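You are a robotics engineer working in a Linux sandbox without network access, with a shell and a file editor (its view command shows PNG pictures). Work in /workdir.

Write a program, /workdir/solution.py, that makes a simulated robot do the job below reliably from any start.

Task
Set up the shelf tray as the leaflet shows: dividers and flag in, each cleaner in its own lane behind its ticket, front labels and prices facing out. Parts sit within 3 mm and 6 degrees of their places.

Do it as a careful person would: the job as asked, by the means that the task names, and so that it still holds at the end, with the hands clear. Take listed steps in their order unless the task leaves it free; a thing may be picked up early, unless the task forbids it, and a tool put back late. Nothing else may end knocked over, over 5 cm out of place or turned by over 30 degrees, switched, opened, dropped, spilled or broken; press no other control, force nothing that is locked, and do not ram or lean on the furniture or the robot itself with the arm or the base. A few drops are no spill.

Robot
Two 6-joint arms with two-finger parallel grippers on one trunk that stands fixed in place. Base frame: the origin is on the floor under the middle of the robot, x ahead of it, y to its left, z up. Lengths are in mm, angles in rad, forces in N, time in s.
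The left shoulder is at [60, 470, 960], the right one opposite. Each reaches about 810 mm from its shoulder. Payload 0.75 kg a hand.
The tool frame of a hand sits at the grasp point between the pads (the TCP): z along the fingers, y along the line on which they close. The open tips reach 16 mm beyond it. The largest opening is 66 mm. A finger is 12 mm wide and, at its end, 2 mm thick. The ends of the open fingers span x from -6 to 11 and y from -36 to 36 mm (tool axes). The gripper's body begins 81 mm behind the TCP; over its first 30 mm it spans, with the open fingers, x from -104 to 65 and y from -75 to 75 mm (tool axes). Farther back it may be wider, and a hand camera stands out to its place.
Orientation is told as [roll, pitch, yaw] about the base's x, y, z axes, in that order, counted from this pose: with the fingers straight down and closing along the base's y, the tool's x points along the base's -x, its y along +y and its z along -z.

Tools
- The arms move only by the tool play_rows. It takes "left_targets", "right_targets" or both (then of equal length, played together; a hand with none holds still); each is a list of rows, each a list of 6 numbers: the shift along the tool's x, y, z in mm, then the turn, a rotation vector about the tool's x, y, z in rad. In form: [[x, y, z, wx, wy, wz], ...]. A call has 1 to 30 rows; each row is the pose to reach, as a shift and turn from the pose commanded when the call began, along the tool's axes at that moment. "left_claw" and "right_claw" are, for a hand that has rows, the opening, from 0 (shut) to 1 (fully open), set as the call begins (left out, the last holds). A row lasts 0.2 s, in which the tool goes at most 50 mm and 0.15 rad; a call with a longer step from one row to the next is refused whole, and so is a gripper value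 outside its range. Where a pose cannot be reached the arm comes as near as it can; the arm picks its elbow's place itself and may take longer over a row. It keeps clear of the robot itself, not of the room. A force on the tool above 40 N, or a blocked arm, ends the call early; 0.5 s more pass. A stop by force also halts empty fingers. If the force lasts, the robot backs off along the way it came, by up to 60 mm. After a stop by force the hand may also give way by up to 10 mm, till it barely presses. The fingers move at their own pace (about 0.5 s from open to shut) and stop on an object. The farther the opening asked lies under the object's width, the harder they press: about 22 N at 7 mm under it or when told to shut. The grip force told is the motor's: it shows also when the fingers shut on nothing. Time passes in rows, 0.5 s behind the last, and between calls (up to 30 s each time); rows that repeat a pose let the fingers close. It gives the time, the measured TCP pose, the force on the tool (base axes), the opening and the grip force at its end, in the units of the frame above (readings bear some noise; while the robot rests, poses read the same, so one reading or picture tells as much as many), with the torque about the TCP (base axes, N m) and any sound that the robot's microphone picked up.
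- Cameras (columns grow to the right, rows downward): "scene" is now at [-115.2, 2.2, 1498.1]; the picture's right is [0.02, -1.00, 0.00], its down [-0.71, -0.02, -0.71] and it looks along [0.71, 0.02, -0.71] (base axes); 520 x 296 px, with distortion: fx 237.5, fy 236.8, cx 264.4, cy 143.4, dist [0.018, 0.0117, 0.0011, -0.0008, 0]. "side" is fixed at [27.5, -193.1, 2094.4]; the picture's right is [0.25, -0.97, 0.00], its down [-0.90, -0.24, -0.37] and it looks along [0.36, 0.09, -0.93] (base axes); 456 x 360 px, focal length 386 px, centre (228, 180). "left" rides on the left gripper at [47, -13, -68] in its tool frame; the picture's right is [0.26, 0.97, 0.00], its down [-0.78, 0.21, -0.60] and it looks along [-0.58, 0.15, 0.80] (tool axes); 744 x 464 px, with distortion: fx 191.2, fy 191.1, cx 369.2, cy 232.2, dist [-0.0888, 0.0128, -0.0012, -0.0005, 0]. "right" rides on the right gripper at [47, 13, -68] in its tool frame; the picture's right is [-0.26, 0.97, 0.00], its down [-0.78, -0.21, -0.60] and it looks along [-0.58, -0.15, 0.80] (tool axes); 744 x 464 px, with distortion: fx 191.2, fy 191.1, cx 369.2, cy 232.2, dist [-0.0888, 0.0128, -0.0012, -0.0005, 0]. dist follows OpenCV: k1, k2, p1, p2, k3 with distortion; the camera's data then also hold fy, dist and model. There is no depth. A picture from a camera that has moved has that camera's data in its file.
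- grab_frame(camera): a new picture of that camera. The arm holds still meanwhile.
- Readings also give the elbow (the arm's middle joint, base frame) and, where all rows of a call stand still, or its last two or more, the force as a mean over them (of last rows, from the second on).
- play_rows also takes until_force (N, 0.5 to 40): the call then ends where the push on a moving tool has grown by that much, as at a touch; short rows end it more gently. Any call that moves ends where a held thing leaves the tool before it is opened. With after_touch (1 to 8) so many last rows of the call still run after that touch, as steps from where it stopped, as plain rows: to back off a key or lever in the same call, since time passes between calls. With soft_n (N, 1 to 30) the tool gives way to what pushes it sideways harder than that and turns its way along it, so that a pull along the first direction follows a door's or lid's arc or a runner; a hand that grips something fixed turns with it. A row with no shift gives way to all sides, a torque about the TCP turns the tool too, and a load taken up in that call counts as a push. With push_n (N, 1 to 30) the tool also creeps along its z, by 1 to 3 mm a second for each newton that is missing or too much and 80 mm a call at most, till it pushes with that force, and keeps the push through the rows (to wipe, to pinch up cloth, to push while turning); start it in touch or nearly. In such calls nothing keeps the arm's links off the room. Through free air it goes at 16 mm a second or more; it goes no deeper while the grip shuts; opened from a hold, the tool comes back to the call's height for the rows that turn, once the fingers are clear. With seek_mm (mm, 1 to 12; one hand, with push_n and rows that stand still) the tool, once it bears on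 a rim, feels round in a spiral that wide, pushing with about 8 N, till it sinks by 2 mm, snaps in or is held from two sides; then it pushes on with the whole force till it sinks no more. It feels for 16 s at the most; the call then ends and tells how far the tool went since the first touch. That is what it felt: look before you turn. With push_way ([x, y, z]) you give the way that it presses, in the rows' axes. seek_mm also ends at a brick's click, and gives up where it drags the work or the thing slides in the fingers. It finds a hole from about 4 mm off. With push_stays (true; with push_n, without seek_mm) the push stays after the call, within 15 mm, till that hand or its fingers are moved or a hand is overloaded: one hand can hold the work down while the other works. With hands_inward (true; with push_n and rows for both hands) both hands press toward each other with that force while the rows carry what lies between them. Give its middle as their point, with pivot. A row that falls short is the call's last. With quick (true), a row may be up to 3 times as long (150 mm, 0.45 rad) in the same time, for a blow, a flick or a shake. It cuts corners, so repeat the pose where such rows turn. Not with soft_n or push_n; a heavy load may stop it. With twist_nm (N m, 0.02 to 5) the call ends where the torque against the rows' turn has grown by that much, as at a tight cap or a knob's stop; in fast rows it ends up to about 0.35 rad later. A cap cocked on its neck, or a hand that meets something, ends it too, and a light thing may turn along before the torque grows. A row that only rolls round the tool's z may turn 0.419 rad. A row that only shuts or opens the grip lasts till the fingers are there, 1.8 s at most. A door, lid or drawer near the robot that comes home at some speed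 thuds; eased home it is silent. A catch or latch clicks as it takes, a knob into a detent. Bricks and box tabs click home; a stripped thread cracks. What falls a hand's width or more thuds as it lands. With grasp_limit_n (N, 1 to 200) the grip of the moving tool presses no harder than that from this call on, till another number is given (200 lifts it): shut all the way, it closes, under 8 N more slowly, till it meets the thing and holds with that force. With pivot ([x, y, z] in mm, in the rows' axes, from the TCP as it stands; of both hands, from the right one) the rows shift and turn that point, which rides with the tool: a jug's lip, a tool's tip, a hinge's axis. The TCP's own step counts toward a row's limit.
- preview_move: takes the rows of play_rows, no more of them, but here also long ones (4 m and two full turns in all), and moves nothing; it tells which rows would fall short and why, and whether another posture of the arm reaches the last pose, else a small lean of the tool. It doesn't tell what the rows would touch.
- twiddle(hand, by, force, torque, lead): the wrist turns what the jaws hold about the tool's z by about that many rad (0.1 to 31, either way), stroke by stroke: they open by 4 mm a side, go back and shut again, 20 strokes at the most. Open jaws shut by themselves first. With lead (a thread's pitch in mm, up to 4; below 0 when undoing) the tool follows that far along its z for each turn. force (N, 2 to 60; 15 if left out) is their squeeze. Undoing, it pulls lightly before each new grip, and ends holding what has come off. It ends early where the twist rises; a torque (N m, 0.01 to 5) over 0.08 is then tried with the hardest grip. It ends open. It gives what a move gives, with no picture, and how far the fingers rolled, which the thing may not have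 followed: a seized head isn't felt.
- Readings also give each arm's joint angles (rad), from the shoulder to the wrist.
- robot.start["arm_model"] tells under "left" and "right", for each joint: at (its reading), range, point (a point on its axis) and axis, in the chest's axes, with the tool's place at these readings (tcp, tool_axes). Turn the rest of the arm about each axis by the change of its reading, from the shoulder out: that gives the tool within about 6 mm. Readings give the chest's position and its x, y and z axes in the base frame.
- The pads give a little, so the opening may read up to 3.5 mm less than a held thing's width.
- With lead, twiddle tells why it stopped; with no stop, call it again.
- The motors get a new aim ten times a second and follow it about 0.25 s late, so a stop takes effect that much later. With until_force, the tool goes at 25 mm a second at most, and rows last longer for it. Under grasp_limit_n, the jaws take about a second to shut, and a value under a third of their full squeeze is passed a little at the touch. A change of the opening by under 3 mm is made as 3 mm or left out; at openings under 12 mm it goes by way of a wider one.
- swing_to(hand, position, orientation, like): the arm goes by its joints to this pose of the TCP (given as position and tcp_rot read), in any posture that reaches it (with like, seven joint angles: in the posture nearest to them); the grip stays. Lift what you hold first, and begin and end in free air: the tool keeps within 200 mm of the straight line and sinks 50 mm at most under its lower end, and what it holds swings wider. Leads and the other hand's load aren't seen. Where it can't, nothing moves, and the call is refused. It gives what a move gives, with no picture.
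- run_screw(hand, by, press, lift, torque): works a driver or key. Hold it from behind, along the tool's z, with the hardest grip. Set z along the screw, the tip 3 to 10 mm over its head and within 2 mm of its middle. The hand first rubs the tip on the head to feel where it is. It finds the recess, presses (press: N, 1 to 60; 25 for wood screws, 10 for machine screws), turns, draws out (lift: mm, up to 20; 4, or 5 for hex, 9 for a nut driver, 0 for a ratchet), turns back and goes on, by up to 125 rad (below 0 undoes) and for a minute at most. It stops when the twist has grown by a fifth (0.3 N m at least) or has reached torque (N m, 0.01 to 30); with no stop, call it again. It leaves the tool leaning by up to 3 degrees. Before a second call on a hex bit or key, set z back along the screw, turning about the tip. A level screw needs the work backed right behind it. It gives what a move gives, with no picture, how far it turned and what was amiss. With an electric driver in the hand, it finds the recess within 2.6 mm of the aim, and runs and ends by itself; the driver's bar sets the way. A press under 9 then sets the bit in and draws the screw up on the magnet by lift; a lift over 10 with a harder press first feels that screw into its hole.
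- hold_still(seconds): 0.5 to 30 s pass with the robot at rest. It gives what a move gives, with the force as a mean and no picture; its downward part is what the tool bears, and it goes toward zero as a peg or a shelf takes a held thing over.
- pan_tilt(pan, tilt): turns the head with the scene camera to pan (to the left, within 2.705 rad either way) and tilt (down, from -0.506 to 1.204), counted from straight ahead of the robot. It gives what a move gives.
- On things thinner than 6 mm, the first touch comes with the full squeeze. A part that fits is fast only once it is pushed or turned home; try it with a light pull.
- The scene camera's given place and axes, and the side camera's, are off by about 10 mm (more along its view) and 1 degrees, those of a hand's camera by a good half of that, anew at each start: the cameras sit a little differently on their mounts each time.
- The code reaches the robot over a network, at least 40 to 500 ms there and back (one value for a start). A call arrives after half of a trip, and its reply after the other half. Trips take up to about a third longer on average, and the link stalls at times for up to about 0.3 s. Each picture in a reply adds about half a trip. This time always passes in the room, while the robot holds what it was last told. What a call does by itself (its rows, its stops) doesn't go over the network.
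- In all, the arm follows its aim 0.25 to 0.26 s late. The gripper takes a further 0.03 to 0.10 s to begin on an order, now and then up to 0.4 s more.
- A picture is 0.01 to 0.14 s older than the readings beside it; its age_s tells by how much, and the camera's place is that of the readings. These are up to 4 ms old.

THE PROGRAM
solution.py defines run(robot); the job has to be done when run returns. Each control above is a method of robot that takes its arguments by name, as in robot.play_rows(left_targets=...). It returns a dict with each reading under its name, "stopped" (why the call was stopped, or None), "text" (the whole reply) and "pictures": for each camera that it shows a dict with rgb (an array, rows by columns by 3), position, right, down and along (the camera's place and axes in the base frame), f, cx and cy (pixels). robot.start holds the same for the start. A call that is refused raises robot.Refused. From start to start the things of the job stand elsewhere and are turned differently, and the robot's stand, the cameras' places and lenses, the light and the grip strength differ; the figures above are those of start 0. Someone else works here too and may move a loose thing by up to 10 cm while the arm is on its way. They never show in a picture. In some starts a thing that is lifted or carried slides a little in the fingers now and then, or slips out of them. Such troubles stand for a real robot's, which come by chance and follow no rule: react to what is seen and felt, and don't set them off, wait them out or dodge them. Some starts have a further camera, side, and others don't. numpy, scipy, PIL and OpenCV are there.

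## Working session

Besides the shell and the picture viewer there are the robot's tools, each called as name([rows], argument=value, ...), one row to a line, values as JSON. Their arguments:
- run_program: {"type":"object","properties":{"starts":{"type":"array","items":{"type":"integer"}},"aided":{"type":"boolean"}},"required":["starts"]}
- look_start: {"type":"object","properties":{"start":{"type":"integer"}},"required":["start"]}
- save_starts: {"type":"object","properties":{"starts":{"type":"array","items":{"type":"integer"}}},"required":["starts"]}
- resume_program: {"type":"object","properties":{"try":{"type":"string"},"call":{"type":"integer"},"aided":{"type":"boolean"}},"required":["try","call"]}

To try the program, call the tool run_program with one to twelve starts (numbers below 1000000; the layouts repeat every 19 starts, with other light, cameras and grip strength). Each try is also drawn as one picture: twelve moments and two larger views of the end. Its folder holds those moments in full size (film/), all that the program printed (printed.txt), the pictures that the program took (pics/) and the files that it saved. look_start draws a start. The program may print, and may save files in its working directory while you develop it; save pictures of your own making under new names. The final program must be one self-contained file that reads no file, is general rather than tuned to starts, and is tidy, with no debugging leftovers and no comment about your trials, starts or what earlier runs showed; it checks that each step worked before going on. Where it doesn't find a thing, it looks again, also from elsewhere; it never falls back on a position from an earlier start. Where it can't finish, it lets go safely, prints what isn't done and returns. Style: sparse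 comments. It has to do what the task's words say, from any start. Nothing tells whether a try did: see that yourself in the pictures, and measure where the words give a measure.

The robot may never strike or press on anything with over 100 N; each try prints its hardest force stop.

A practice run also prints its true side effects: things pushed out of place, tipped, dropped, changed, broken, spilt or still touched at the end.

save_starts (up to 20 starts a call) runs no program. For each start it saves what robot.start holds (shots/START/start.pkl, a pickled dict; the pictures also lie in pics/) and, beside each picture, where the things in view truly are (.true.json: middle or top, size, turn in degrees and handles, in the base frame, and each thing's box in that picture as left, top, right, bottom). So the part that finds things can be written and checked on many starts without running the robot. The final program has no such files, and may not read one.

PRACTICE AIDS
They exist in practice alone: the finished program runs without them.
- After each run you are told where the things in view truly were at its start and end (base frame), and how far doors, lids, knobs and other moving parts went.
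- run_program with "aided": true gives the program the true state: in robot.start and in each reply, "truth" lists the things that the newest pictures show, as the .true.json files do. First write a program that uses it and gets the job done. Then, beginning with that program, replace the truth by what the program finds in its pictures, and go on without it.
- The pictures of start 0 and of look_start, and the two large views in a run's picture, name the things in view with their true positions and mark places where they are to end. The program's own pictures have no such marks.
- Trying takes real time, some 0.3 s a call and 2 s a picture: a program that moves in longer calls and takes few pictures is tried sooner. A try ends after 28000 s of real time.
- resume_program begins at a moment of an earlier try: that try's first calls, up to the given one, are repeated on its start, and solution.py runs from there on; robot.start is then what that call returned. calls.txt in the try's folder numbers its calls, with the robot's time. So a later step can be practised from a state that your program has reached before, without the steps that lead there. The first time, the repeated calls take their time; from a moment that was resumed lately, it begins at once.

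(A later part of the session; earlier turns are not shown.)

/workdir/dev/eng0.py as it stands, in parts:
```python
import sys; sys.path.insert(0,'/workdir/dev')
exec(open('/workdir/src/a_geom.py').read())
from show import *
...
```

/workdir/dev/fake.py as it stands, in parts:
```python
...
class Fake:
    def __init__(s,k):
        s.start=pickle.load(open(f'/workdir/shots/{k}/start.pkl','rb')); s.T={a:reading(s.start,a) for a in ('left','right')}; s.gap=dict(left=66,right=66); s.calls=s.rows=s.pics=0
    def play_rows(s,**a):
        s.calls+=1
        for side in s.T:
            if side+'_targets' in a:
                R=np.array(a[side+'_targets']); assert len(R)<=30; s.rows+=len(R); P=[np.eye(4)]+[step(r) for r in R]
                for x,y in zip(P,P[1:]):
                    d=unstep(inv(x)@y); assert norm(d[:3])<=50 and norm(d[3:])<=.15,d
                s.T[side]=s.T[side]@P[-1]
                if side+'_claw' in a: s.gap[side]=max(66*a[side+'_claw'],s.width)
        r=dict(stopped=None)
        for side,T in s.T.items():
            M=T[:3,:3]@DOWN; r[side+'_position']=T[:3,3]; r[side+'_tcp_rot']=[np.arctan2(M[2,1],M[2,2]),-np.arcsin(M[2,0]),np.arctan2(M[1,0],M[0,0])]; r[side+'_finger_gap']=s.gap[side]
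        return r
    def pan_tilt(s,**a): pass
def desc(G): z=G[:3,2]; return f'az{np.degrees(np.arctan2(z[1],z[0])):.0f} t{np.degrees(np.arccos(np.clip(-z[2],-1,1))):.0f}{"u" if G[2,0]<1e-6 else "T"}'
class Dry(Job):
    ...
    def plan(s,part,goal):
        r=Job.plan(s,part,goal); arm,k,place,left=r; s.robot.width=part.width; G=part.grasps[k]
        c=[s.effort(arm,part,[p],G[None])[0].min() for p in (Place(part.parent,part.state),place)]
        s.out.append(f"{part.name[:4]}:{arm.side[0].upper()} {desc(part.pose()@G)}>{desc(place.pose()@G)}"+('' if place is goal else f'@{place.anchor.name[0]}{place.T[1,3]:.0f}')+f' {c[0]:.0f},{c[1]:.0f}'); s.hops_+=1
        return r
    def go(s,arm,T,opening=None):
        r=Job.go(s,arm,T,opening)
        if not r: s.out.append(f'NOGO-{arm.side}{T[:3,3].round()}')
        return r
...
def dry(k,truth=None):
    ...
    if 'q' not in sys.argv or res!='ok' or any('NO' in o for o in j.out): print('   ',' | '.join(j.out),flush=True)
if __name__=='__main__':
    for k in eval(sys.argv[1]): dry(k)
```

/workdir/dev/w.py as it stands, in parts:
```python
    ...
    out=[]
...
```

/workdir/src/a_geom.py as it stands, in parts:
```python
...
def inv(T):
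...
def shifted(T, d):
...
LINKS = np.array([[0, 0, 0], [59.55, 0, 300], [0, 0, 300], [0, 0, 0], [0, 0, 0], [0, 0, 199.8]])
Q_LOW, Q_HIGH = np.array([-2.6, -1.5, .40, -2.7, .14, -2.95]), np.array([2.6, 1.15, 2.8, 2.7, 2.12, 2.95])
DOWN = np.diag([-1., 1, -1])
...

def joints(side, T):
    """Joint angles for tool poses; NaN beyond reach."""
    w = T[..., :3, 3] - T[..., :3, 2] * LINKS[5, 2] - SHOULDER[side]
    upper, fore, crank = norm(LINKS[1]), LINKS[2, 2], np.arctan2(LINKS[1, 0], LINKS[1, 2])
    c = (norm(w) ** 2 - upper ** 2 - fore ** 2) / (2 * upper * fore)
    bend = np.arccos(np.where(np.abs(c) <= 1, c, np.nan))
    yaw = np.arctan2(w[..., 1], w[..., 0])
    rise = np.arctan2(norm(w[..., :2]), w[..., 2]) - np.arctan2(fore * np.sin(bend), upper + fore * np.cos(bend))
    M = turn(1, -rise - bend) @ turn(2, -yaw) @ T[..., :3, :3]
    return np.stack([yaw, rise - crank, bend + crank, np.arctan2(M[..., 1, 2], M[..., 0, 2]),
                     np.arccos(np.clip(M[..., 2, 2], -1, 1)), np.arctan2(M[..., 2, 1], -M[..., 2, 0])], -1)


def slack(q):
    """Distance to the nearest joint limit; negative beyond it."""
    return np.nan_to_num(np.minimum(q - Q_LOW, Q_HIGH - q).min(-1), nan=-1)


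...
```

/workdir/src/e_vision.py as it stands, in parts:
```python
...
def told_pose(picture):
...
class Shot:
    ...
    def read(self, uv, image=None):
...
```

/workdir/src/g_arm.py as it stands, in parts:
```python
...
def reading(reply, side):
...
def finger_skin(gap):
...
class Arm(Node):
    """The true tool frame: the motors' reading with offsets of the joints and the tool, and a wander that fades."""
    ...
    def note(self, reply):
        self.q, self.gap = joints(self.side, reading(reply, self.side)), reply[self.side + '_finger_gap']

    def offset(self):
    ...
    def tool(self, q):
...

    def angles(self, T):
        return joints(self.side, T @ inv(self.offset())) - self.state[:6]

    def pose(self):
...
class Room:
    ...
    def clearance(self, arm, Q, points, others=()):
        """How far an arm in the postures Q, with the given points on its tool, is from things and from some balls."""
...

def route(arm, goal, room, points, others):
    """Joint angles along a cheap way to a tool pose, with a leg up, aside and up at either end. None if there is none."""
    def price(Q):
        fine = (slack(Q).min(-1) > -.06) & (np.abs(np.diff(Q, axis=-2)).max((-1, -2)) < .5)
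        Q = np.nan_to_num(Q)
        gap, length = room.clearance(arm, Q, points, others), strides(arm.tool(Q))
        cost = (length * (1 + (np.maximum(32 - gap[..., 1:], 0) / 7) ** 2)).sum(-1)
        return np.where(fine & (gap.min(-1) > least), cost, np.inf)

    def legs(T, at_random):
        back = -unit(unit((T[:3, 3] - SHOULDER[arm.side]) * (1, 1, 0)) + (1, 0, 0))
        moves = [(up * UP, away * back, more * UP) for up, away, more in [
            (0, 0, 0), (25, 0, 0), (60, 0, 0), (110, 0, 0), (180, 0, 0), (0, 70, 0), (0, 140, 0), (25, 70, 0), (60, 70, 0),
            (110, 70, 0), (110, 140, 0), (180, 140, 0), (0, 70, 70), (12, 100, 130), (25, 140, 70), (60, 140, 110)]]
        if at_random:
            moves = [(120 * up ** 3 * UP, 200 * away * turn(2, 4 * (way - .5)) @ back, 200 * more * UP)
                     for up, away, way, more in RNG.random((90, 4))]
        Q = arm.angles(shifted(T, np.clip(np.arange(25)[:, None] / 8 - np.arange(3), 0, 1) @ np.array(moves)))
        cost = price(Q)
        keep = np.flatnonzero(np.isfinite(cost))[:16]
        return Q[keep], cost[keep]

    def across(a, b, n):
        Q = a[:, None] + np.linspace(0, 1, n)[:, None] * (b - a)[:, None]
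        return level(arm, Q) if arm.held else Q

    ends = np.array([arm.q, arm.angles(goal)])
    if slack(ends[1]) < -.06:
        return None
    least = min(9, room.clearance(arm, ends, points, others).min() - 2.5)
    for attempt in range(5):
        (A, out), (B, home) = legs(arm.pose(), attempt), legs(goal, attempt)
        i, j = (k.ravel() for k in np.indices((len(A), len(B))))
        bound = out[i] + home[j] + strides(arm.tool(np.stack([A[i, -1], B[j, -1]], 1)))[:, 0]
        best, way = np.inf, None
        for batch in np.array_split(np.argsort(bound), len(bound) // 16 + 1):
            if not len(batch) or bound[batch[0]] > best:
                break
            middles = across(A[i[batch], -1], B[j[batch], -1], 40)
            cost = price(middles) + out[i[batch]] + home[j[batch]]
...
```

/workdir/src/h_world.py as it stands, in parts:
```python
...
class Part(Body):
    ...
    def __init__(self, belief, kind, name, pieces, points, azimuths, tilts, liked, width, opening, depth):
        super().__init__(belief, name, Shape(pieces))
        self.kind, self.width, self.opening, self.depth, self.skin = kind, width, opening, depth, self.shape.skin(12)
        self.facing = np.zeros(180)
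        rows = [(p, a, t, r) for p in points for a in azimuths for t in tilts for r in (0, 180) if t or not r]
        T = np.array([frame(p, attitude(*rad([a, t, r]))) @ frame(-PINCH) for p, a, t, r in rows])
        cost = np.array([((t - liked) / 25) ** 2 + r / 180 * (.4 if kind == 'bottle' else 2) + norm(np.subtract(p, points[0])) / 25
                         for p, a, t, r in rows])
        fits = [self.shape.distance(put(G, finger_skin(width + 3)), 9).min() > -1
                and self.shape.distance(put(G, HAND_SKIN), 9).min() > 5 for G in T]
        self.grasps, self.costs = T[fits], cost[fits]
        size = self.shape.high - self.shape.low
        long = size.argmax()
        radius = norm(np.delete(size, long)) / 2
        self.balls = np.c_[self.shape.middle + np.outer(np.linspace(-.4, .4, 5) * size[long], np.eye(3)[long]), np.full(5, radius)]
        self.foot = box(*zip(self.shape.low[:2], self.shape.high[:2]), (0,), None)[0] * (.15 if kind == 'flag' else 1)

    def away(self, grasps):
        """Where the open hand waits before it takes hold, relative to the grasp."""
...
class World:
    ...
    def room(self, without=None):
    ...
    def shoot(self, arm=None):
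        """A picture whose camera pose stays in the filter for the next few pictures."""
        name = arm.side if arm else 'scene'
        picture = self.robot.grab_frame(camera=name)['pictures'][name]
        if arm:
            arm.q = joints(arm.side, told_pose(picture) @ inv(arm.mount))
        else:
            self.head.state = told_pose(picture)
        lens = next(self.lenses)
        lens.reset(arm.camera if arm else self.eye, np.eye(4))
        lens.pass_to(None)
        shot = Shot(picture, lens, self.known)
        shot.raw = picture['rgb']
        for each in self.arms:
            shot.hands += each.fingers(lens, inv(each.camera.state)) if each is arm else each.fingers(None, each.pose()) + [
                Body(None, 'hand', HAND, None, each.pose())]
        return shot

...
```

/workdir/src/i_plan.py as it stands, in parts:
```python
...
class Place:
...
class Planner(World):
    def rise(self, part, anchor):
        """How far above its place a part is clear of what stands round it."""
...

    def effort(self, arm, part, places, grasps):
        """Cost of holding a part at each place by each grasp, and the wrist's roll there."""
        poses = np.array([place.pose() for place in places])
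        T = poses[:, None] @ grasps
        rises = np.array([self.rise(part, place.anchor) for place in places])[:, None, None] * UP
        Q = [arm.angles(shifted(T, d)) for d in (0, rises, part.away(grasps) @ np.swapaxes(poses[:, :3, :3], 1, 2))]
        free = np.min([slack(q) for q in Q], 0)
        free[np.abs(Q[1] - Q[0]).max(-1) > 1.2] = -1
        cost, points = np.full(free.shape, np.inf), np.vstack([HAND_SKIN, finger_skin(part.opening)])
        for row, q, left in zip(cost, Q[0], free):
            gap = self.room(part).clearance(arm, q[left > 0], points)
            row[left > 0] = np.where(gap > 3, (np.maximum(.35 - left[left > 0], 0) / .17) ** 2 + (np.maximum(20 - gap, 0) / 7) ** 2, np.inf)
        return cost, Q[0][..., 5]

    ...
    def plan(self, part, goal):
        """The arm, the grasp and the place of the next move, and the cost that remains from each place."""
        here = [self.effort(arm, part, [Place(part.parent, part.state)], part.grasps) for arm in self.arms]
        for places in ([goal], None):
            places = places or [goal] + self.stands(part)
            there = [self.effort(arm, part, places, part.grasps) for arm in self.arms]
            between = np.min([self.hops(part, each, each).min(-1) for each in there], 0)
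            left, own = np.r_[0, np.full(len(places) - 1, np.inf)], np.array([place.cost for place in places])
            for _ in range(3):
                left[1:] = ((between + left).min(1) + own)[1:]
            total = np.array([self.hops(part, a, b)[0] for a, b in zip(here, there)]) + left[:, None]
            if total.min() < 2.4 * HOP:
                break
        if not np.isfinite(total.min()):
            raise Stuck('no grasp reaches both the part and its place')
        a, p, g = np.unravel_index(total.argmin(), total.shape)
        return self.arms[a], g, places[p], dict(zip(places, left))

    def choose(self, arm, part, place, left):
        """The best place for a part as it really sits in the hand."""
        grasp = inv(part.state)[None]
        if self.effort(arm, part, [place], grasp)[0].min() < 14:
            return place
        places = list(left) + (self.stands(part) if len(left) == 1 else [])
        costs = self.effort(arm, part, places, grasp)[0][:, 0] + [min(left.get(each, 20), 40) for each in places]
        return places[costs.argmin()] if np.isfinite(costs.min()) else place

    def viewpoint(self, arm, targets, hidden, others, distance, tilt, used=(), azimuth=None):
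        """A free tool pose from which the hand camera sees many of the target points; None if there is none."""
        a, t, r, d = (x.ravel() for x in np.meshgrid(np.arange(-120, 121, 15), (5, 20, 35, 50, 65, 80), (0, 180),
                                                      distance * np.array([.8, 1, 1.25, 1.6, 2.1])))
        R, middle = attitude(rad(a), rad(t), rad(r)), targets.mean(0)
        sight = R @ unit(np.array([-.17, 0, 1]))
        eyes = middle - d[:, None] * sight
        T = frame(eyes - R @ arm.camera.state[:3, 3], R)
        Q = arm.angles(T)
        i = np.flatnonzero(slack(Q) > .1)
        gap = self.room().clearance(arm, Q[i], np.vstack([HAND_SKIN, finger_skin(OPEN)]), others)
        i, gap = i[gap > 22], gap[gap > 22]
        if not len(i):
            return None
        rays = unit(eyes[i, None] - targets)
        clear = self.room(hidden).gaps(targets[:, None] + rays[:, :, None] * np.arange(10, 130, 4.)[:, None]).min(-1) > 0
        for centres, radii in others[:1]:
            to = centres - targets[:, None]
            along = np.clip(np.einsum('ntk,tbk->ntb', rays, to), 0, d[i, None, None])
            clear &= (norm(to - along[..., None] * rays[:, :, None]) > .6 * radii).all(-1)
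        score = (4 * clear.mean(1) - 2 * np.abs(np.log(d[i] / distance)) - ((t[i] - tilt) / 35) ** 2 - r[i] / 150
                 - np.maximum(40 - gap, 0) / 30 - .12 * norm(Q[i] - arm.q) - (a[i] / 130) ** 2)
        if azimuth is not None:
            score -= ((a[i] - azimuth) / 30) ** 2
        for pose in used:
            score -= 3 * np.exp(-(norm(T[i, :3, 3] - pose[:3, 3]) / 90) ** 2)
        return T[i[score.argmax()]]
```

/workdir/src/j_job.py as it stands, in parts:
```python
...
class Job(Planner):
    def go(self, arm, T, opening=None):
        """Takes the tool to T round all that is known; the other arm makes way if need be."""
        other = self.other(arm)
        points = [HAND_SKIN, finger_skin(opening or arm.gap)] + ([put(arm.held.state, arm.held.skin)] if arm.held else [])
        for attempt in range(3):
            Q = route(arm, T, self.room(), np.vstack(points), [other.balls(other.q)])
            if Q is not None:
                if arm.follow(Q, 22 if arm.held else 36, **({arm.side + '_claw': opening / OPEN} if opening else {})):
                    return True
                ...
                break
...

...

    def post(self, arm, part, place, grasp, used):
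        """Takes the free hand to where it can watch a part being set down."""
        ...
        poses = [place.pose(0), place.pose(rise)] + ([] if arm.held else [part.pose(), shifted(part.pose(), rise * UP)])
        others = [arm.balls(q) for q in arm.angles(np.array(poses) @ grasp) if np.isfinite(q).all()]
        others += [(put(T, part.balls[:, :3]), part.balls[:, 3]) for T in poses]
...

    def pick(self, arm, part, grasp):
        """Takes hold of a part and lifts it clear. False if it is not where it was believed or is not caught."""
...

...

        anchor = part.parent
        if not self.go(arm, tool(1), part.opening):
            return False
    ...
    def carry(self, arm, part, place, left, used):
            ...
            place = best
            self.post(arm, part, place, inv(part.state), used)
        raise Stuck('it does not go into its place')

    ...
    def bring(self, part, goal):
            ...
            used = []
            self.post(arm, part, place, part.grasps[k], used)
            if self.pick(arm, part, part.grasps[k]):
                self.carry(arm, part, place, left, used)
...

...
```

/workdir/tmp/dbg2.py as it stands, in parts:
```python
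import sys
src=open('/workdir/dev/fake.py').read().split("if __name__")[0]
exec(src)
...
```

```bash
cd /workdir && export OMP_NUM_THREADS=1 && cat > tmp/dbg3.py <<'E'
import sys
src=open('/workdir/dev/fake.py').read().split("if __name__")[0]
exec(src)
def plan(s,part,goal):
    if part is not s.flag: return _plan(s,part,goal)
    places=[Place(part.parent,part.state),goal]; poses=np.array([p.pose() for p in places]); print(poses[:,:3,3])
    arm=s.left
    for k,G in enumerate(part.grasps):
        if abs(G[2,3]-132)>9: continue
        T=poses@G; q=arm.angles(T); sl=[slack(arm.angles(shifted(T,d))) for d in (0,s.rise(part,s.tray)*UP,part.away(G)@np.swapaxes(poses[:, :3, :3], 1, 2))]
        gap=s.room(part).clearance(arm,np.nan_to_num(q),np.vstack([HAND_SKIN, finger_skin(part.opening)]))
        print(desc(G),G[2,3].round(),'pick',np.array(sl)[:,0],'goal',np.array(sl)[:,1],'gap',gap.round(),q[0,3:],q[1,2:])
    raise SystemExit
_plan=Dry.plan; Dry.plan=plan
dry(int(sys.argv[1]))
E
python3 tmp/dbg3.py 4 q | cut -c1-200; python3 tmp/dbg3.py 14 q| cut -c1-200
```

```text
[[544.   467.   884.  ]
 [587.39  49.99 888.  ]]
az0 t45u 133.0 pick [0.31 0.5  0.33] goal [-1.   -1.    0.31] gap [27. 30.] [-0.15  0.45  0.2 ] [nan nan nan nan]
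az0 t45T 128.0 pick [ 0.02 -0.04  0.06] goal [-1.   -1.    0.36] gap [30. 30.] [-0.16  0.43 -2.93] [nan nan nan nan]
az0 t50u 133.0 pick [0.17 0.37 0.2 ] goal [-0.15 -1.    0.43] gap [30. 30.] [-0.24  0.31  0.29] [ 0.25  0.72  1.35 -0.96]
az0 t50T 127.0 pick [0.12 0.01 0.17] goal [ 0.03 -1.    0.45] gap [30. 30.] [-0.26  0.29 -2.83] [0.43 0.74 1.28 2.11]
az0 t55u 132.0 pick [0.04 0.23 0.08] goal [ 0.17 -1.    0.47] gap [30. 30.] [-0.46  0.18  0.51] [ 0.57  0.84  1.19 -1.13]
az0 t55T 127.0 pick [0.02 0.09 0.06] goal [ 0.23 -1.    0.48] gap [30. 24.] [-0.53  0.16 -2.56] [0.63 0.86 1.17 1.97]
az0 t60u 132.0 pick [-0.05  0.1  -0.02] goal [ 0.3  -0.11  0.48] gap [30. 30.] [-1.4   0.09  1.45] [ 0.71  0.97  1.11 -1.26]
az0 t60T 126.0 pick [-0.05  0.08 -0.02] goal [0.32 0.04 0.49] gap [30. 12.] [-1.66  0.09 -1.43] [0.75 0.98 1.1  1.85]
az0 t65u 132.0 pick [ 0.02 -0.02  0.02] goal [0.33 0.17 0.49] gap [30. 30.] [-2.53  0.16  2.58] [ 0.81  1.1   1.06 -1.38]
az0 t65T 125.0 pick [ 0.04 -0.03  0.04] goal [0.34 0.23 0.49] gap [30.  7.] [-2.6   0.18 -0.49] [0.84 1.12 1.06 1.73]
az0 t70u 131.0 pick [-0.1  -0.02  0.04] goal [0.34 0.3  0.49] gap [30. 30.] [-2.8   0.3   2.85] [ 0.89  1.24  1.04 -1.51]
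az0 t70T 124.0 pick [-0.12 -0.    0.  ] goal [0.34 0.34 0.49] gap [30.  0.] [-2.82  0.33 -0.26] [0.91 1.25 1.03 1.61]
az0 t75u 130.0 pick [-0.2   0.01 -0.11] goal [0.34 0.37 0.48] gap [30. 24.] [-2.9   0.45  2.95] [ 0.95  1.37  1.03 -1.63]
az0 t75T 124.0 pick [-0.21 -0.03 -0.13] goal [0.34 0.38 0.48] gap [28.  0.] [-2.91  0.48 -0.18] [0.96 1.39 1.03 1.49]
az0 t80u 130.0 pick [-0.25 -0.15 -0.19] goal [0.34 0.38 0.47] gap [30. 16.] [-2.95  0.61  3.  ] [ 0.99  1.5   1.04 -1.74]
az0 t85u 129.0 pick [-0.28 -0.23 -0.23] goal [0.32 0.38 0.45] gap [30.  9.] [-2.98  0.77  3.04] [ 1.02  1.63  1.06 -1.85]
az0 t90u 128.0 pick [-0.3  -0.27 -0.26] goal [0.3  0.37 0.43] gap [30.  0.] [-3.    0.92  3.06] [ 1.05  1.75  1.1  -1.94]
az90 t40u 133.0 pick [0.48 0.33 0.33] goal [-1. -1. -1.] gap [ 0. 30.] [ 0.68  1.64 -1.78] [nan nan nan nan]
az90 t40T 129.0 pick [0.49 0.33 0.33] goal [-1. -1. -1.] gap [ 0. 30.] [0.68 1.63 1.34] [nan nan nan nan]
az90 t45u 133.0 pick [0.47 0.33 0.31] goal [-1. -1. -1.] gap [ 0. 30.] [ 0.76  1.65 -1.82] [nan nan nan nan]
az90 t45T 128.0 pick [0.47 0.33 0.31] goal [-1. -1. -1.] gap [ 0. 30.] [0.76 1.65 1.31] [nan nan nan nan]
az90 t50u 133.0 pick [0.45 0.33 0.29] goal [-1. -1. -1.] gap [ 0. 30.] [ 0.84  1.67 -1.85] [nan nan nan nan]
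az90 t50T 127.0 pick [0.45 0.33 0.29] goal [-1. -1. -1.] gap [ 0. 30.] [0.84 1.67 1.28] [nan nan nan nan]
az90 t55u 132.0 pick [0.43 0.32 0.27] goal [-1. -1. -1.] gap [ 0. 30.] [ 0.92  1.69 -1.88] [nan nan nan nan]
az90 t55T 127.0 pick [0.43 0.32 0.27] goal [-1. -1. -1.] gap [ 0. 30.] [0.91 1.69 1.25] [nan nan nan nan]
az90 t60u 132.0 pick [0.41 0.31 0.25] goal [-1. -1. -1.] gap [ 0. 30.] [ 0.99  1.71 -1.91] [nan nan nan nan]
az90 t60T 126.0 pick [0.41 0.32 0.25] goal [-1. -1. -1.] gap [ 0. 30.] [0.99 1.71 1.22] [nan nan nan nan]
az90 t65u 132.0 pick [0.38 0.3  0.23] goal [-1. -1. -1.] gap [ 0. 30.] [ 1.06  1.74 -1.94] [nan nan nan nan]
az90 t65T 125.0 pick [0.39 0.31 0.23] goal [-1. -1. -1.] gap [ 0. 30.] [1.06 1.73 1.19] [nan nan nan nan]
az90 t70u 131.0 pick [0.36 0.29 0.2 ] goal [-1. -1. -1.] gap [ 0. 30.] [ 1.14  1.76 -1.96] [nan nan nan nan]
az90 t70T 124.0 pick [0.36 0.29 0.21] goal [-1. -1. -1.] gap [ 0. 30.] [1.13 1.76 1.16] [nan nan nan nan]
az90 t75u 130.0 pick [0.33 0.27 0.18] goal [-1. -1. -1.] gap [ 0. 30.] [ 1.21  1.79 -1.99] [nan nan nan nan]
az90 t75T 124.0 pick [0.33 0.28 0.18] goal [-1. -1. -1.] gap [ 0. 30.] [1.2  1.79 1.14] [nan nan nan nan]
az90 t80u 130.0 pick [0.3  0.26 0.16] goal [-1. -1. -1.] gap [ 0. 30.] [ 1.28  1.82 -2.01] [nan nan nan nan]
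az90 t85u 129.0 pick [0.27 0.24 0.13] goal [-1. -1. -1.] gap [ 0. 30.] [ 1.34  1.85 -2.03] [nan nan nan nan]
az90 t90u 128.0 pick [0.23 0.22 0.11] goal [-1. -1. -1.] gap [ 0. 30.] [ 1.41  1.89 -2.05] [nan nan nan nan]
az-90 t40u 133.0 pick [0.38 0.21 0.2 ] goal [-1.  -1.   0.2] gap [ 0. 30.] [-0.67  1.74  1.85] [nan nan nan nan]
az-90 t40T 129.0 pick [0.38 0.21 0.2 ] goal [-1.   -1.    0.27] gap [ 0. 30.] [-0.66  1.74 -1.28] [nan nan nan nan]
az-90 t45u 133.0 pick [0.35 0.2  0.17] goal [-1.   -1.    0.35] gap [ 0. 30.] [-0.74  1.77  1.87] [nan nan nan nan]
az-90 t45T 128.0 pick [0.36 0.21 0.17] goal [-1.  -1.   0.4] gap [ 0. 30.] [-0.74  1.76 -1.26] [nan nan nan nan]
az-90 t50u 133.0 pick [0.33 0.2  0.14] goal [-0.02 -1.    0.46] gap [  0. -30.] [-0.82  1.79  1.89] [ 0.38 -0.72  1.29  0.99]
az-90 t50T 127.0 pick [0.33 0.2  0.14] goal [ 0.09 -1.    0.47] gap [  0. -30.] [-0.82  1.79 -1.24] [ 0.49 -0.73  1.25 -2.1 ]
az-90 t55u 132.0 pick [0.31 0.19 0.12] goal [ 0.21 -1.    0.49] gap [  0. -30.] [-0.89  1.81  1.9 ] [ 0.61 -0.84  1.16  1.13]
az-90 t55T 127.0 pick [0.31 0.19 0.12] goal [ 0.27 -1.    0.49] gap [  0. -30.] [-0.89  1.81 -1.22] [ 0.67 -0.85  1.14 -1.98]
az-90 t60u 132.0 pick [0.28 0.18 0.1 ] goal [0.32 0.01 0.5 ] gap [  0. -23.] [-0.97  1.84  1.92] [ 0.74 -0.97  1.09  1.26]
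az-90 t60T 126.0 pick [0.28 0.18 0.1 ] goal [0.33 0.11 0.51] gap [  0. -23.] [-0.96  1.84 -1.21] [ 0.78 -0.98  1.07 -1.85]
az-90 t65u 132.0 pick [0.26 0.17 0.08] goal [0.35 0.22 0.51] gap [  0. -23.] [-1.04  1.86  1.93] [ 0.84 -1.1   1.04  1.39]
az-90 t65T 125.0 pick [0.26 0.17 0.08] goal [0.35 0.27 0.51] gap [  0. -23.] [-1.04  1.86 -1.19] [ 0.87 -1.12  1.03 -1.73]
az-90 t70u 131.0 pick [0.23 0.16 0.06] goal [0.36 0.34 0.51] gap [  0. -23.] [-1.11  1.89  1.95] [ 0.91 -1.24  1.01  1.51]
az-90 t70T 124.0 pick [0.24 0.16 0.06] goal [0.36 0.38 0.51] gap [  0. -23.] [-1.11  1.88 -1.18] [ 0.94 -1.26  1.01 -1.6 ]
az-90 t75u 130.0 pick [0.21 0.15 0.04] goal [0.36 0.39 0.5 ] gap [  0. -23.] [-1.18  1.91  1.96] [ 0.97 -1.38  1.01  1.64]
az-90 t75T 124.0 pick [0.21 0.15 0.05] goal [0.36 0.39 0.5 ] gap [  0. -23.] [-1.18  1.91 -1.17] [ 0.99 -1.4   1.01 -1.48]
az-90 t80u 130.0 pick [0.18 0.14 0.03] goal [0.35 0.4  0.49] gap [  0. -23.] [-1.25  1.94  1.97] [ 1.02 -1.52  1.02  1.76]
az-90 t85u 129.0 pick [0.15 0.12 0.01] goal [0.33 0.39 0.47] gap [  0. -23.] [-1.32  1.97  1.98] [ 1.05 -1.64  1.04  1.86]
az-90 t90u 128.0 pick [ 0.12  0.1  -0.01] goal [0.31 0.38 0.44] gap [  0. -23.] [-1.39  2.    1.98] [ 1.07 -1.76  1.08  1.96]
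[[488.   411.   884.  ]
 [519.8   -0.28 888.  ]]
az0 t45u 133.0 pick [0.28 0.49 0.34] goal [-1.   -1.    0.34] gap [27. 30.] [ 0.08  0.42 -0.11] [nan nan nan nan]
az0 t45T 128.0 pick [-0.07 -0.11 -0.05] goal [-0.14 -1.    0.38] gap [30. 30.] [0.09 0.4  3.02] [0.26 0.67 1.45 2.14]
az0 t50u 133.0 pick [0.15 0.36 0.22] goal [ 0.09 -1.    0.44] gap [30. 30.] [ 0.14  0.29 -0.16] [ 0.49  0.77  1.32 -1.11]
az0 t50T 127.0 pick [-0.01 -0.08  0.  ] goal [ 0.16 -1.    0.46] gap [30. 30.] [0.15 0.27 2.96] [0.56 0.78 1.3  2.  ]
az0 t55u 132.0 pick [0.01 0.23 0.09] goal [ 0.25 -1.    0.47] gap [30. 30.] [ 0.29  0.15 -0.32] [ 0.65  0.88  1.23 -1.23]
az0 t55T 127.0 pick [-0.01 -0.04  0.08] goal [ 0.3  -1.    0.47] gap [30. 25.] [0.34 0.13 2.77] [0.7  0.89 1.22 1.89]
az0 t60u 132.0 pick [-0.09  0.09 -0.03] goal [0.34 0.06 0.48] gap [30. 30.] [ 1.55  0.05 -1.57] [ 0.77  1.    1.17 -1.34]
az0 t60T 126.0 pick [-0.09  0.06 -0.05] goal [0.34 0.14 0.48] gap [30. 14.] [2.   0.05 1.11] [0.8  1.01 1.16 1.78]
az0 t65u 132.0 pick [-0.11 -0.04 -0.05] goal [0.35 0.23 0.48] gap [30. 30.] [ 2.81  0.16 -2.83] [ 0.85  1.12  1.14 -1.45]
az0 t65T 125.0 pick [-0.15 -0.06 -0.03] goal [0.36 0.28 0.48] gap [30.  7.] [2.85 0.18 0.26] [0.88 1.14 1.13 1.67]
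az0 t70u 131.0 pick [-0.26 -0.06 -0.09] goal [0.36 0.35 0.48] gap [30. 30.] [ 2.96  0.31 -2.99] [ 0.92  1.25  1.12 -1.56]
az0 t70T 124.0 pick [-0.27 -0.04 -0.12] goal [0.36 0.38 0.48] gap [30.  0.] [2.97 0.34 0.14] [0.94 1.26 1.11 1.56]
az0 t75u 130.0 pick [-0.31 -0.18 -0.22] goal [0.36 0.39 0.47] gap [30. 24.] [ 3.01  0.47 -3.04] [ 0.97  1.37  1.12 -1.66]
az0 t75T 124.0 pick [-0.32 -0.2  -0.23] goal [0.35 0.39 0.47] gap [28.  0.] [3.02 0.5  0.09] [0.99 1.38 1.11 1.46]
az0 t80u 130.0 pick [-0.34 -0.28 -0.28] goal [0.35 0.39 0.46] gap [30. 16.] [ 3.04  0.63 -3.07] [ 1.01  1.49  1.13 -1.76]
az0 t85u 129.0 pick [-0.36 -0.32 -0.31] goal [0.33 0.39 0.44] gap [30.  8.] [ 3.06  0.8  -3.09] [ 1.04  1.61  1.15 -1.85]
az0 t90u 128.0 pick [-0.37 -0.35 -0.33] goal [0.31 0.38 0.41] gap [30.  4.] [ 3.07  0.98 -3.1 ] [ 1.07  1.71  1.18 -1.93]
az90 t40u 133.0 pick [0.48 0.33 0.32] goal [-1. -1. -1.] gap [ 0. 30.] [ 0.66  1.64 -1.93] [nan nan nan nan]
az90 t40T 129.0 pick [0.48 0.33 0.33] goal [-1. -1. -1.] gap [ 0. 30.] [0.65 1.64 1.2 ] [nan nan nan nan]
az90 t45u 133.0 pick [0.45 0.31 0.29] goal [-1. -1. -1.] gap [ 0. 30.] [ 0.73  1.67 -1.96] [nan nan nan nan]
az90 t45T 128.0 pick [0.45 0.31 0.29] goal [-1. -1. -1.] gap [ 0. 30.] [0.73 1.67 1.17] [nan nan nan nan]
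az90 t50u 133.0 pick [0.42 0.29 0.26] goal [-1. -1. -1.] gap [ 0. 30.] [ 0.8   1.7  -1.99] [nan nan nan nan]
az90 t50T 127.0 pick [0.42 0.29 0.26] goal [-1. -1. -1.] gap [ 0. 30.] [0.8  1.7  1.14] [nan nan nan nan]
az90 t55u 132.0 pick [0.39 0.27 0.23] goal [-1. -1. -1.] gap [ 0. 30.] [ 0.87  1.73 -2.02] [nan nan nan nan]
az90 t55T 127.0 pick [0.39 0.28 0.23] goal [-1. -1. -1.] gap [ 0. 30.] [0.87 1.73 1.11] [nan nan nan nan]
az90 t60u 132.0 pick [0.36 0.25 0.19] goal [-1. -1. -1.] gap [ 0. 30.] [ 0.94  1.76 -2.04] [nan nan nan nan]
az90 t60T 126.0 pick [0.36 0.26 0.2 ] goal [-1. -1. -1.] gap [ 0. 30.] [0.93 1.76 1.08] [nan nan nan nan]
az90 t65u 132.0 pick [0.32 0.23 0.16] goal [-1. -1. -1.] gap [ 0. 30.] [ 1.    1.8  -2.07] [nan nan nan nan]
az90 t65T 125.0 pick [0.33 0.24 0.17] goal [-1. -1. -1.] gap [ 0. 30.] [1.   1.79 1.06] [nan nan nan nan]
az90 t70u 131.0 pick [0.29 0.21 0.13] goal [-1. -1. -1.] gap [ 0. 30.] [ 1.07  1.83 -2.09] [nan nan nan nan]
az90 t70T 124.0 pick [0.29 0.22 0.13] goal [-1. -1. -1.] gap [ 0. 30.] [1.06 1.83 1.04] [nan nan nan nan]
az90 t75u 130.0 pick [0.25 0.19 0.1 ] goal [-1. -1. -1.] gap [ 0. 30.] [ 1.13  1.87 -2.11] [nan nan nan nan]
az90 t75T 124.0 pick [0.26 0.19 0.1 ] goal [-1. -1. -1.] gap [ 0. 30.] [1.12 1.86 1.02] [nan nan nan nan]
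az90 t80u 130.0 pick [0.22 0.16 0.07] goal [-1. -1. -1.] gap [ 0. 30.] [ 1.19  1.9  -2.13] [nan nan nan nan]
az90 t85u 129.0 pick [0.18 0.14 0.04] goal [-1. -1. -1.] gap [ 0. 30.] [ 1.25  1.94 -2.14] [nan nan nan nan]
az90 t90u 128.0 pick [0.14 0.11 0.01] goal [-1. -1. -1.] gap [ 0. 30.] [ 1.32  1.98 -2.16] [nan nan nan nan]
az-90 t40u 133.0 pick [0.52 0.37 0.38] goal [-0.04 -1.    0.51] gap [  0. -30.] [-0.67  1.6   1.89] [ 0.36 -0.52  1.37  0.83]
az-90 t40T 129.0 pick [0.53 0.38 0.38] goal [ 0.1  -1.    0.55] gap [  0. -30.] [-0.67  1.59 -1.24] [ 0.5  -0.53  1.31 -2.26]
az-90 t45u 133.0 pick [0.5  0.36 0.35] goal [ 0.24 -1.    0.57] gap [  0. -30.] [-0.74  1.62  1.93] [ 0.64 -0.62  1.2   0.95]
az-90 t45T 128.0 pick [0.5  0.36 0.35] goal [ 0.3  -1.    0.58] gap [  0. -30.] [-0.74  1.62 -1.2 ] [ 0.7  -0.63  1.17 -2.16]
az-90 t50u 133.0 pick [0.47 0.35 0.32] goal [0.39 0.03 0.6 ] gap [  0. -30.] [-0.82  1.65  1.96] [ 0.79 -0.74  1.09  1.07]
az-90 t50T 127.0 pick [0.47 0.35 0.32] goal [0.42 0.14 0.61] gap [  0. -30.] [-0.81  1.65 -1.16] [ 0.84 -0.75  1.07 -2.05]
az-90 t55u 132.0 pick [0.44 0.33 0.28] goal [0.44 0.26 0.62] gap [  0. -30.] [-0.89  1.68  2.  ] [ 0.9  -0.86  1.01  1.19]
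az-90 t55T 127.0 pick [0.45 0.33 0.29] goal [0.45 0.32 0.62] gap [  0. -30.] [-0.88  1.67 -1.13] [ 0.94 -0.88  1.   -1.92]
az-90 t60u 132.0 pick [0.41 0.31 0.25] goal [0.46 0.41 0.63] gap [  0. -30.] [-0.96  1.71  2.03] [ 1.   -1.01  0.96  1.32]
az-90 t60T 126.0 pick [0.42 0.32 0.26] goal [0.47 0.45 0.63] gap [  0. -30.] [-0.95  1.7  -1.1 ] [ 1.03 -1.02  0.95 -1.79]
az-90 t65u 132.0 pick [0.38 0.29 0.22] goal [0.47 0.5  0.63] gap [  0. -30.] [-1.02  1.74  2.06] [ 1.07 -1.16  0.92  1.46]
az-90 t65T 125.0 pick [0.38 0.3  0.23] goal [0.48 0.51 0.63] gap [  0. -30.] [-1.02  1.74 -1.07] [ 1.1  -1.17  0.92 -1.65]
az-90 t70u 131.0 pick [0.35 0.27 0.19] goal [0.48 0.52 0.62] gap [  0. -30.] [-1.09  1.77  2.09] [ 1.13 -1.31  0.91  1.6 ]
az-90 t70T 124.0 pick [0.35 0.27 0.19] goal [0.48 0.52 0.62] gap [  0. -30.] [-1.08  1.77 -1.04] [ 1.16 -1.33  0.91 -1.51]
az-90 t75u 130.0 pick [0.31 0.25 0.16] goal [0.47 0.52 0.61] gap [  0. -26.] [-1.15  1.81  2.11] [ 1.19 -1.46  0.92  1.74]
az-90 t75T 124.0 pick [0.31 0.25 0.16] goal [0.47 0.52 0.61] gap [  0. -26.] [-1.15  1.81 -1.01] [ 1.2  -1.48  0.92 -1.37]
az-90 t80u 130.0 pick [0.27 0.22 0.13] goal [0.46 0.52 0.6 ] gap [  0. -23.] [-1.21  1.85  2.14] [ 1.22 -1.6   0.94  1.87]
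az-90 t85u 129.0 pick [0.24 0.19 0.09] goal [0.44 0.51 0.57] gap [  0. -23.] [-1.27  1.88  2.16] [ 1.25 -1.73  0.98  1.98]
az-90 t90u 128.0 pick [0.2  0.16 0.06] goal [0.42 0.5  0.55] gap [  0. -23.] [-1.34  1.92  2.18] [ 1.27 -1.85  1.03  2.08]
```

```bash
cd /workdir && export OMP_NUM_THREADS=1 && python3 - <<'E'
import re
def sub(f,a,b,n=1):
    s=open(f).read(); assert s.count(a)>=1,(f,a); open(f,'w').write(s.replace(a,b) if n==0 else s.replace(a,b,n))
f='src/a_geom.py'
sub(f,"-2.7, .14, -2.95","-2.7, -1.75, -2.95")
sub(f,'''def joints(side, T):
    """Joint angles for tool poses; NaN beyond reach."""''','''def joints(side, T, bow):
    """Joint angles for tool poses, with the wrist bent down (bow 1) or up (bow -1); NaN beyond reach."""''')
sub(f,'''np.arctan2(M[..., 1, 2], M[..., 0, 2]),
                     np.arccos(np.clip(M[..., 2, 2], -1, 1)), np.arctan2(M[..., 2, 1], -M[..., 2, 0])], -1)''',
'''np.arctan2(bow * M[..., 1, 2], bow * M[..., 0, 2]),
                     bow * np.arccos(np.clip(M[..., 2, 2], -1, 1)), np.arctan2(bow * M[..., 2, 1], -bow * M[..., 2, 0])], -1)''')
sub(f,'''def slack(q):
    """Distance to the nearest joint limit; negative beyond it."""
    return np.nan_to_num(np.minimum(q - Q_LOW, Q_HIGH - q).min(-1), nan=-1)''','''def slack(q, straight=.2):
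    """Distance to the nearest joint limit or to a nearly straight wrist; negative beyond."""
    return np.nan_to_num(np.minimum(np.minimum(q - Q_LOW, Q_HIGH - q).min(-1), np.abs(q[..., 4]) - straight), nan=-1)''')
f='src/g_arm.py'
sub(f,'''        self.q, self.gap = joints(self.side, reading(reply, self.side)), reply[self.side + '_finger_gap']''',
'''        self.bow, self.gap = -1 if reply[self.side + '_joint angles'][5] < 0 else 1, reply[self.side + '_finger_gap']
        self.q = joints(self.side, reading(reply, self.side), self.bow)''')
sub(f,'''    def angles(self, T):
        return joints(self.side, T @ inv(self.offset())) - self.state[:6]''','''    def angles(self, T, bow=None):
        return joints(self.side, T @ inv(self.offset()), self.bow if bow is None else bow) - self.state[:6]''')
sub(f,"def route(arm, goal, room, points, others):","def route(arm, goal, bow, room, points, others):")
sub(f,"fine = (slack(Q).min(-1) > -.06) &","fine = (slack(Q, .2 if bow == arm.bow else 0).min(-1) > -.06) &")
sub(f,"def legs(T, at_random):","def legs(T, bow, at_random):")
sub(f,"0, 1) @ np.array(moves)))","0, 1) @ np.array(moves)), bow)")
sub(f,"arm.angles(goal)])","arm.angles(goal, bow)])")
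sub(f,"legs(arm.pose(), attempt), legs(goal, attempt)","legs(arm.pose(), arm.bow, attempt), legs(goal, bow, attempt)")
f='src/h_world.py'
sub(f,"arm.q = joints(arm.side, told_pose(picture) @ inv(arm.mount))","arm.q = joints(arm.side, told_pose(picture) @ inv(arm.mount), arm.bow)")
sub(f,"        self.grasps, self.costs = T[fits], cost[fits]\n","""        bows = (1, -1) if kind == 'flag' else (1,)
        self.grasps, self.bows = np.concatenate([T[fits]] * len(bows)), np.repeat(bows, sum(fits))
        self.costs = np.tile(cost[fits], len(bows)) + 2 * (self.bows < 0)
""")
f='src/i_plan.py'
sub(f,"def effort(self, arm, part, places, grasps):","def effort(self, arm, part, places, grasps, bows):")
sub(f,"Q = [arm.angles(shifted(T, d)) for d","Q = [arm.angles(shifted(T, d), bows) for d")
sub(f,"part.state)], part.grasps) for","part.state)], part.grasps, part.bows) for")
sub(f,"places, part.grasps) for","places, part.grasps, part.bows) for")
sub(f,"[place], grasp)[0]","[place], grasp, arm.bow)[0]")
sub(f,"places, grasp)[0][:, 0]","places, grasp, arm.bow)[0][:, 0]")
sub(f,"        Q = arm.angles(T)\n","        Q = arm.angles(T, 1)\n")
f='src/j_job.py'
sub(f,"def go(self, arm, T, opening=None):","def go(self, arm, T, opening=None, bow=1):")
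sub(f,"route(arm, T, self.room()","route(arm, T, arm.bow if arm.held else bow, self.room()")
sub(f,"def post(self, arm, part, place, grasp, used):","def post(self, arm, part, place, grasp, bow, used):")
sub(f,"arm.angles(np.array(poses) @ grasp) if","arm.angles(np.array(poses) @ grasp, bow) if")
sub(f,"def pick(self, arm, part, grasp):","def pick(self, arm, part, grasp, bow):")
sub(f,"self.go(arm, tool(1), part.opening)","self.go(arm, tool(1), part.opening, bow)")
sub(f,"inv(part.state), used)\n","inv(part.state), arm.bow, used)\n")
sub(f,"part.grasps[k], used)","part.grasps[k], part.bows[k], used)")
sub(f,"self.pick(arm, part, part.grasps[k])","self.pick(arm, part, part.grasps[k], part.bows[k])")
f='dev/fake.py'
sub(f,"G[None])[0].min()","G[None],part.bows[k])[0].min()")
sub(f,"""+f' {c[0]:.0f},{c[1]:.0f}')""","""+f' {c[0]:.0f},{c[1]:.0f}'+' FLIP'*int(part.bows[k]<0))""")
sub(f,"def go(s,arm,T,opening=None):\n        r=Job.go(s,arm,T,opening)","def go(s,arm,T,opening=None,bow=1):\n        r=Job.go(s,arm,T,opening,bow)")
sub(f,"r[side+'_finger_gap']=s.gap[side]","r[side+'_finger_gap']=s.gap[side]; r[side+'_joint angles']=[s.bow[side]]*7")
sub(f,"s.calls=s.rows=s.pics=0","s.calls=s.rows=s.pics=0; s.bow=dict(left=1,right=1)")
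sub(f,"def desc(G)","""_send=Arm.send
def send(s,aims,**o): s.robot.bow[s.side]=np.sign(aims[-1,4]); return _send(s,aims,**o)
Arm.send=send
def desc(G)""")
E
A="[4,0,1,31,2,5]" B="[14,3,18,43,46,7]" bash tmp/dryall.sh; grep -oh 'flag:[^|]*' tmp/dry[AB].txt; head -2 tmp/dryA.txt
```

```text
4 ok tray [506.  40.] hops 24 calls 602 rows 4005 pics 218 14s
0 ok tray [494.  -1.] hops 23 calls 570 rows 3854 pics 211 14s
1 ok tray [501.  55.] hops 23 calls 552 rows 3633 pics 206 14s
31 STUCK no grasp reaches both the part and its place tray [502.87  -6.62] hops 11 calls 259 rows 1862 pics 119 8s
      5u>az3 t35u 5,2 | divi:L az-6 t35u>az3 t35u 1,0 | gree:L az-96 t36u>az-87 t36u@t121 2,3 | gree:L az-87 t30u>az-87 t30u@t-44 1,2 | gree:R az93 t12u>az93 t12u 1,1 | purp:L az-96 t30u>az-87 t30u 1,2 | yell:L az-96 t18u>az-87 t18u 1,1 | teal:L az84 t18u>az93 t18u 1,3 | flag:L az-6 t80u>az3 t80u 2,3 FLIP
2 ok tray [450. 142.] hops 20 calls 497 rows 3480 pics 180 14s
5 ok tray [435.  37.] hops 23 calls 541 rows 3587 pics 202 14s
14 ok tray [438.  -6.] hops 20 calls 467 rows 3324 pics 181 12s
3 ok tray [471. -22.] hops 22 calls 542 rows 3808 pics 199 14s
18 ok tray [510.  98.] hops 23 calls 546 rows 3726 pics 201 14s
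43 ok tray [440.38   4.7 ] hops 22 calls 542 rows 3762 pics 197 14s
      2 gree:R az92 t36u>az92 t36u 7,2 | <az-88 t42u d340> | NOVIEW | purp:L az-94 t24u>az-88 t24u 1,1
46 ok tray [487.22   0.69] hops 23 calls 545 rows 3700 pics 209 14s
      1 divi:R az8 t55u>az8 t55u 0,0 | <az9 t15u d195> | NOVIEW | divi:L az5 t35u>az8 t35u 5,1
7 ok tray [353. -21.] hops 20 calls 464 rows 3254 pics 181 12s
flag:L az-4 t80u>az7 t80u 1,0 FLIP 
flag:L az0 t80u>az3 t80u 1,1 FLIP 
flag:L az1 t80u>az-1 t80u 1,0 FLIP 
flag:L az-6 t80u>az3 t80u 2,3 FLIP 
flag:L az0 t45u>az0 t45u 0,0 
flag:L az-2 t45u>az2 t45u 1,1 
flag:L az-6 t80u>az4 t80u 2,0 FLIP 
flag:L az0 t75u>az-4 t75u 4,0 
flag:L az0 t50u>az-1 t50u 2,0 
flag:L az-4 t80u>az2 t80u 2,0 FLIP 
flag:L az5 t80u>az8 t80u 1,1 FLIP 
flag:L az7 t50u>az-3 t50u 1,0 
4 ok tray [506.  40.] hops 24 calls 602 rows 4005 pics 218 14s
    <az-15 t35u d249> | <az-45 t35u d260> | <az15 t80u d200> | <az45 t35u d260> | <az45 t20u d270> | <az0 t35u d337> | <az-60 t35u d270> | <az0 t65u d270> | divi:L az-4 t25u>az7 t25u@t7 3,1 | <az75 t50u d296> | divi:R az7 t55u>az7 t55u 0,0 | <az-60 t50u d388> | divi:L az-4 t25u>az7 t25u 3,1 | <az75 t50u d296> | divi:L az-4 t25u>az7 t25u 1,0 | <az75 t50u d389> | gree:L az-94 t42u>az-83 t42u@t121 2,5 | <az30 t65u d231> | gree:L az-83 t24u>az-83 t24u@t-44 1,1 | <az30 t65u d231> | gree:R az97 t18u>az97 t18u 3,3 | <az-45 t65u d296> | purp:L az-94 t24u>az-83 t24u 1,1 | <az60 t65u d231> | yell:L az-94 t6u>az-83 t6u 1,1 | <az0 t80u d231> | teal:L az86 t18u>az97 t18u 1,1 | <az15 t80u d231> | flag:L az-4 t80u>az7 t80u 1,0 FLIP | <az75 t50u d296> | toil:R az59 t48u>az37 t48u@t-44 0,0 | <az-15 t65u d269> | toil:L az-53 t48u>az7 t48u 0,0 | <az45 t50u d453> | bath:R az14 t48u>az22 t48u@t-44 1,0 | <az-15 t50u d344> | bath:L az-38 t48u>az-38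 t48u 0,0 | <az60 t35u d452> | floo:R az48 t60u>az67 t60u 0,0 | <az0 t65u d215> | blea:R az78 t48u>az22 t48u 1,2 | <az-0 t65u d269> | toil:R az45 t20u>az-37 t20u@c110 0,0 | <az-45 t65u d269> | toil:R az98 t48u>az22 t48u@t-44 0,0 | <az-30 t50u d345> | toil:L az-8 t48u>az-8 t48u 0,0 | <az30 t50u d452> | bath:R az-17 t20T>az-37 t20T@c110 0,0 | <az-60 t50u d344> | bath:R az83 t60u>az37 t60u 0,0 | <az-45 t35u d345> | floo:R az30 t48u>az37 t48u 0,0 | <az-0 t65T d214> | blea:R az-17 t35u>az37 t35u 0,1 | <az0 t65u d270>
```

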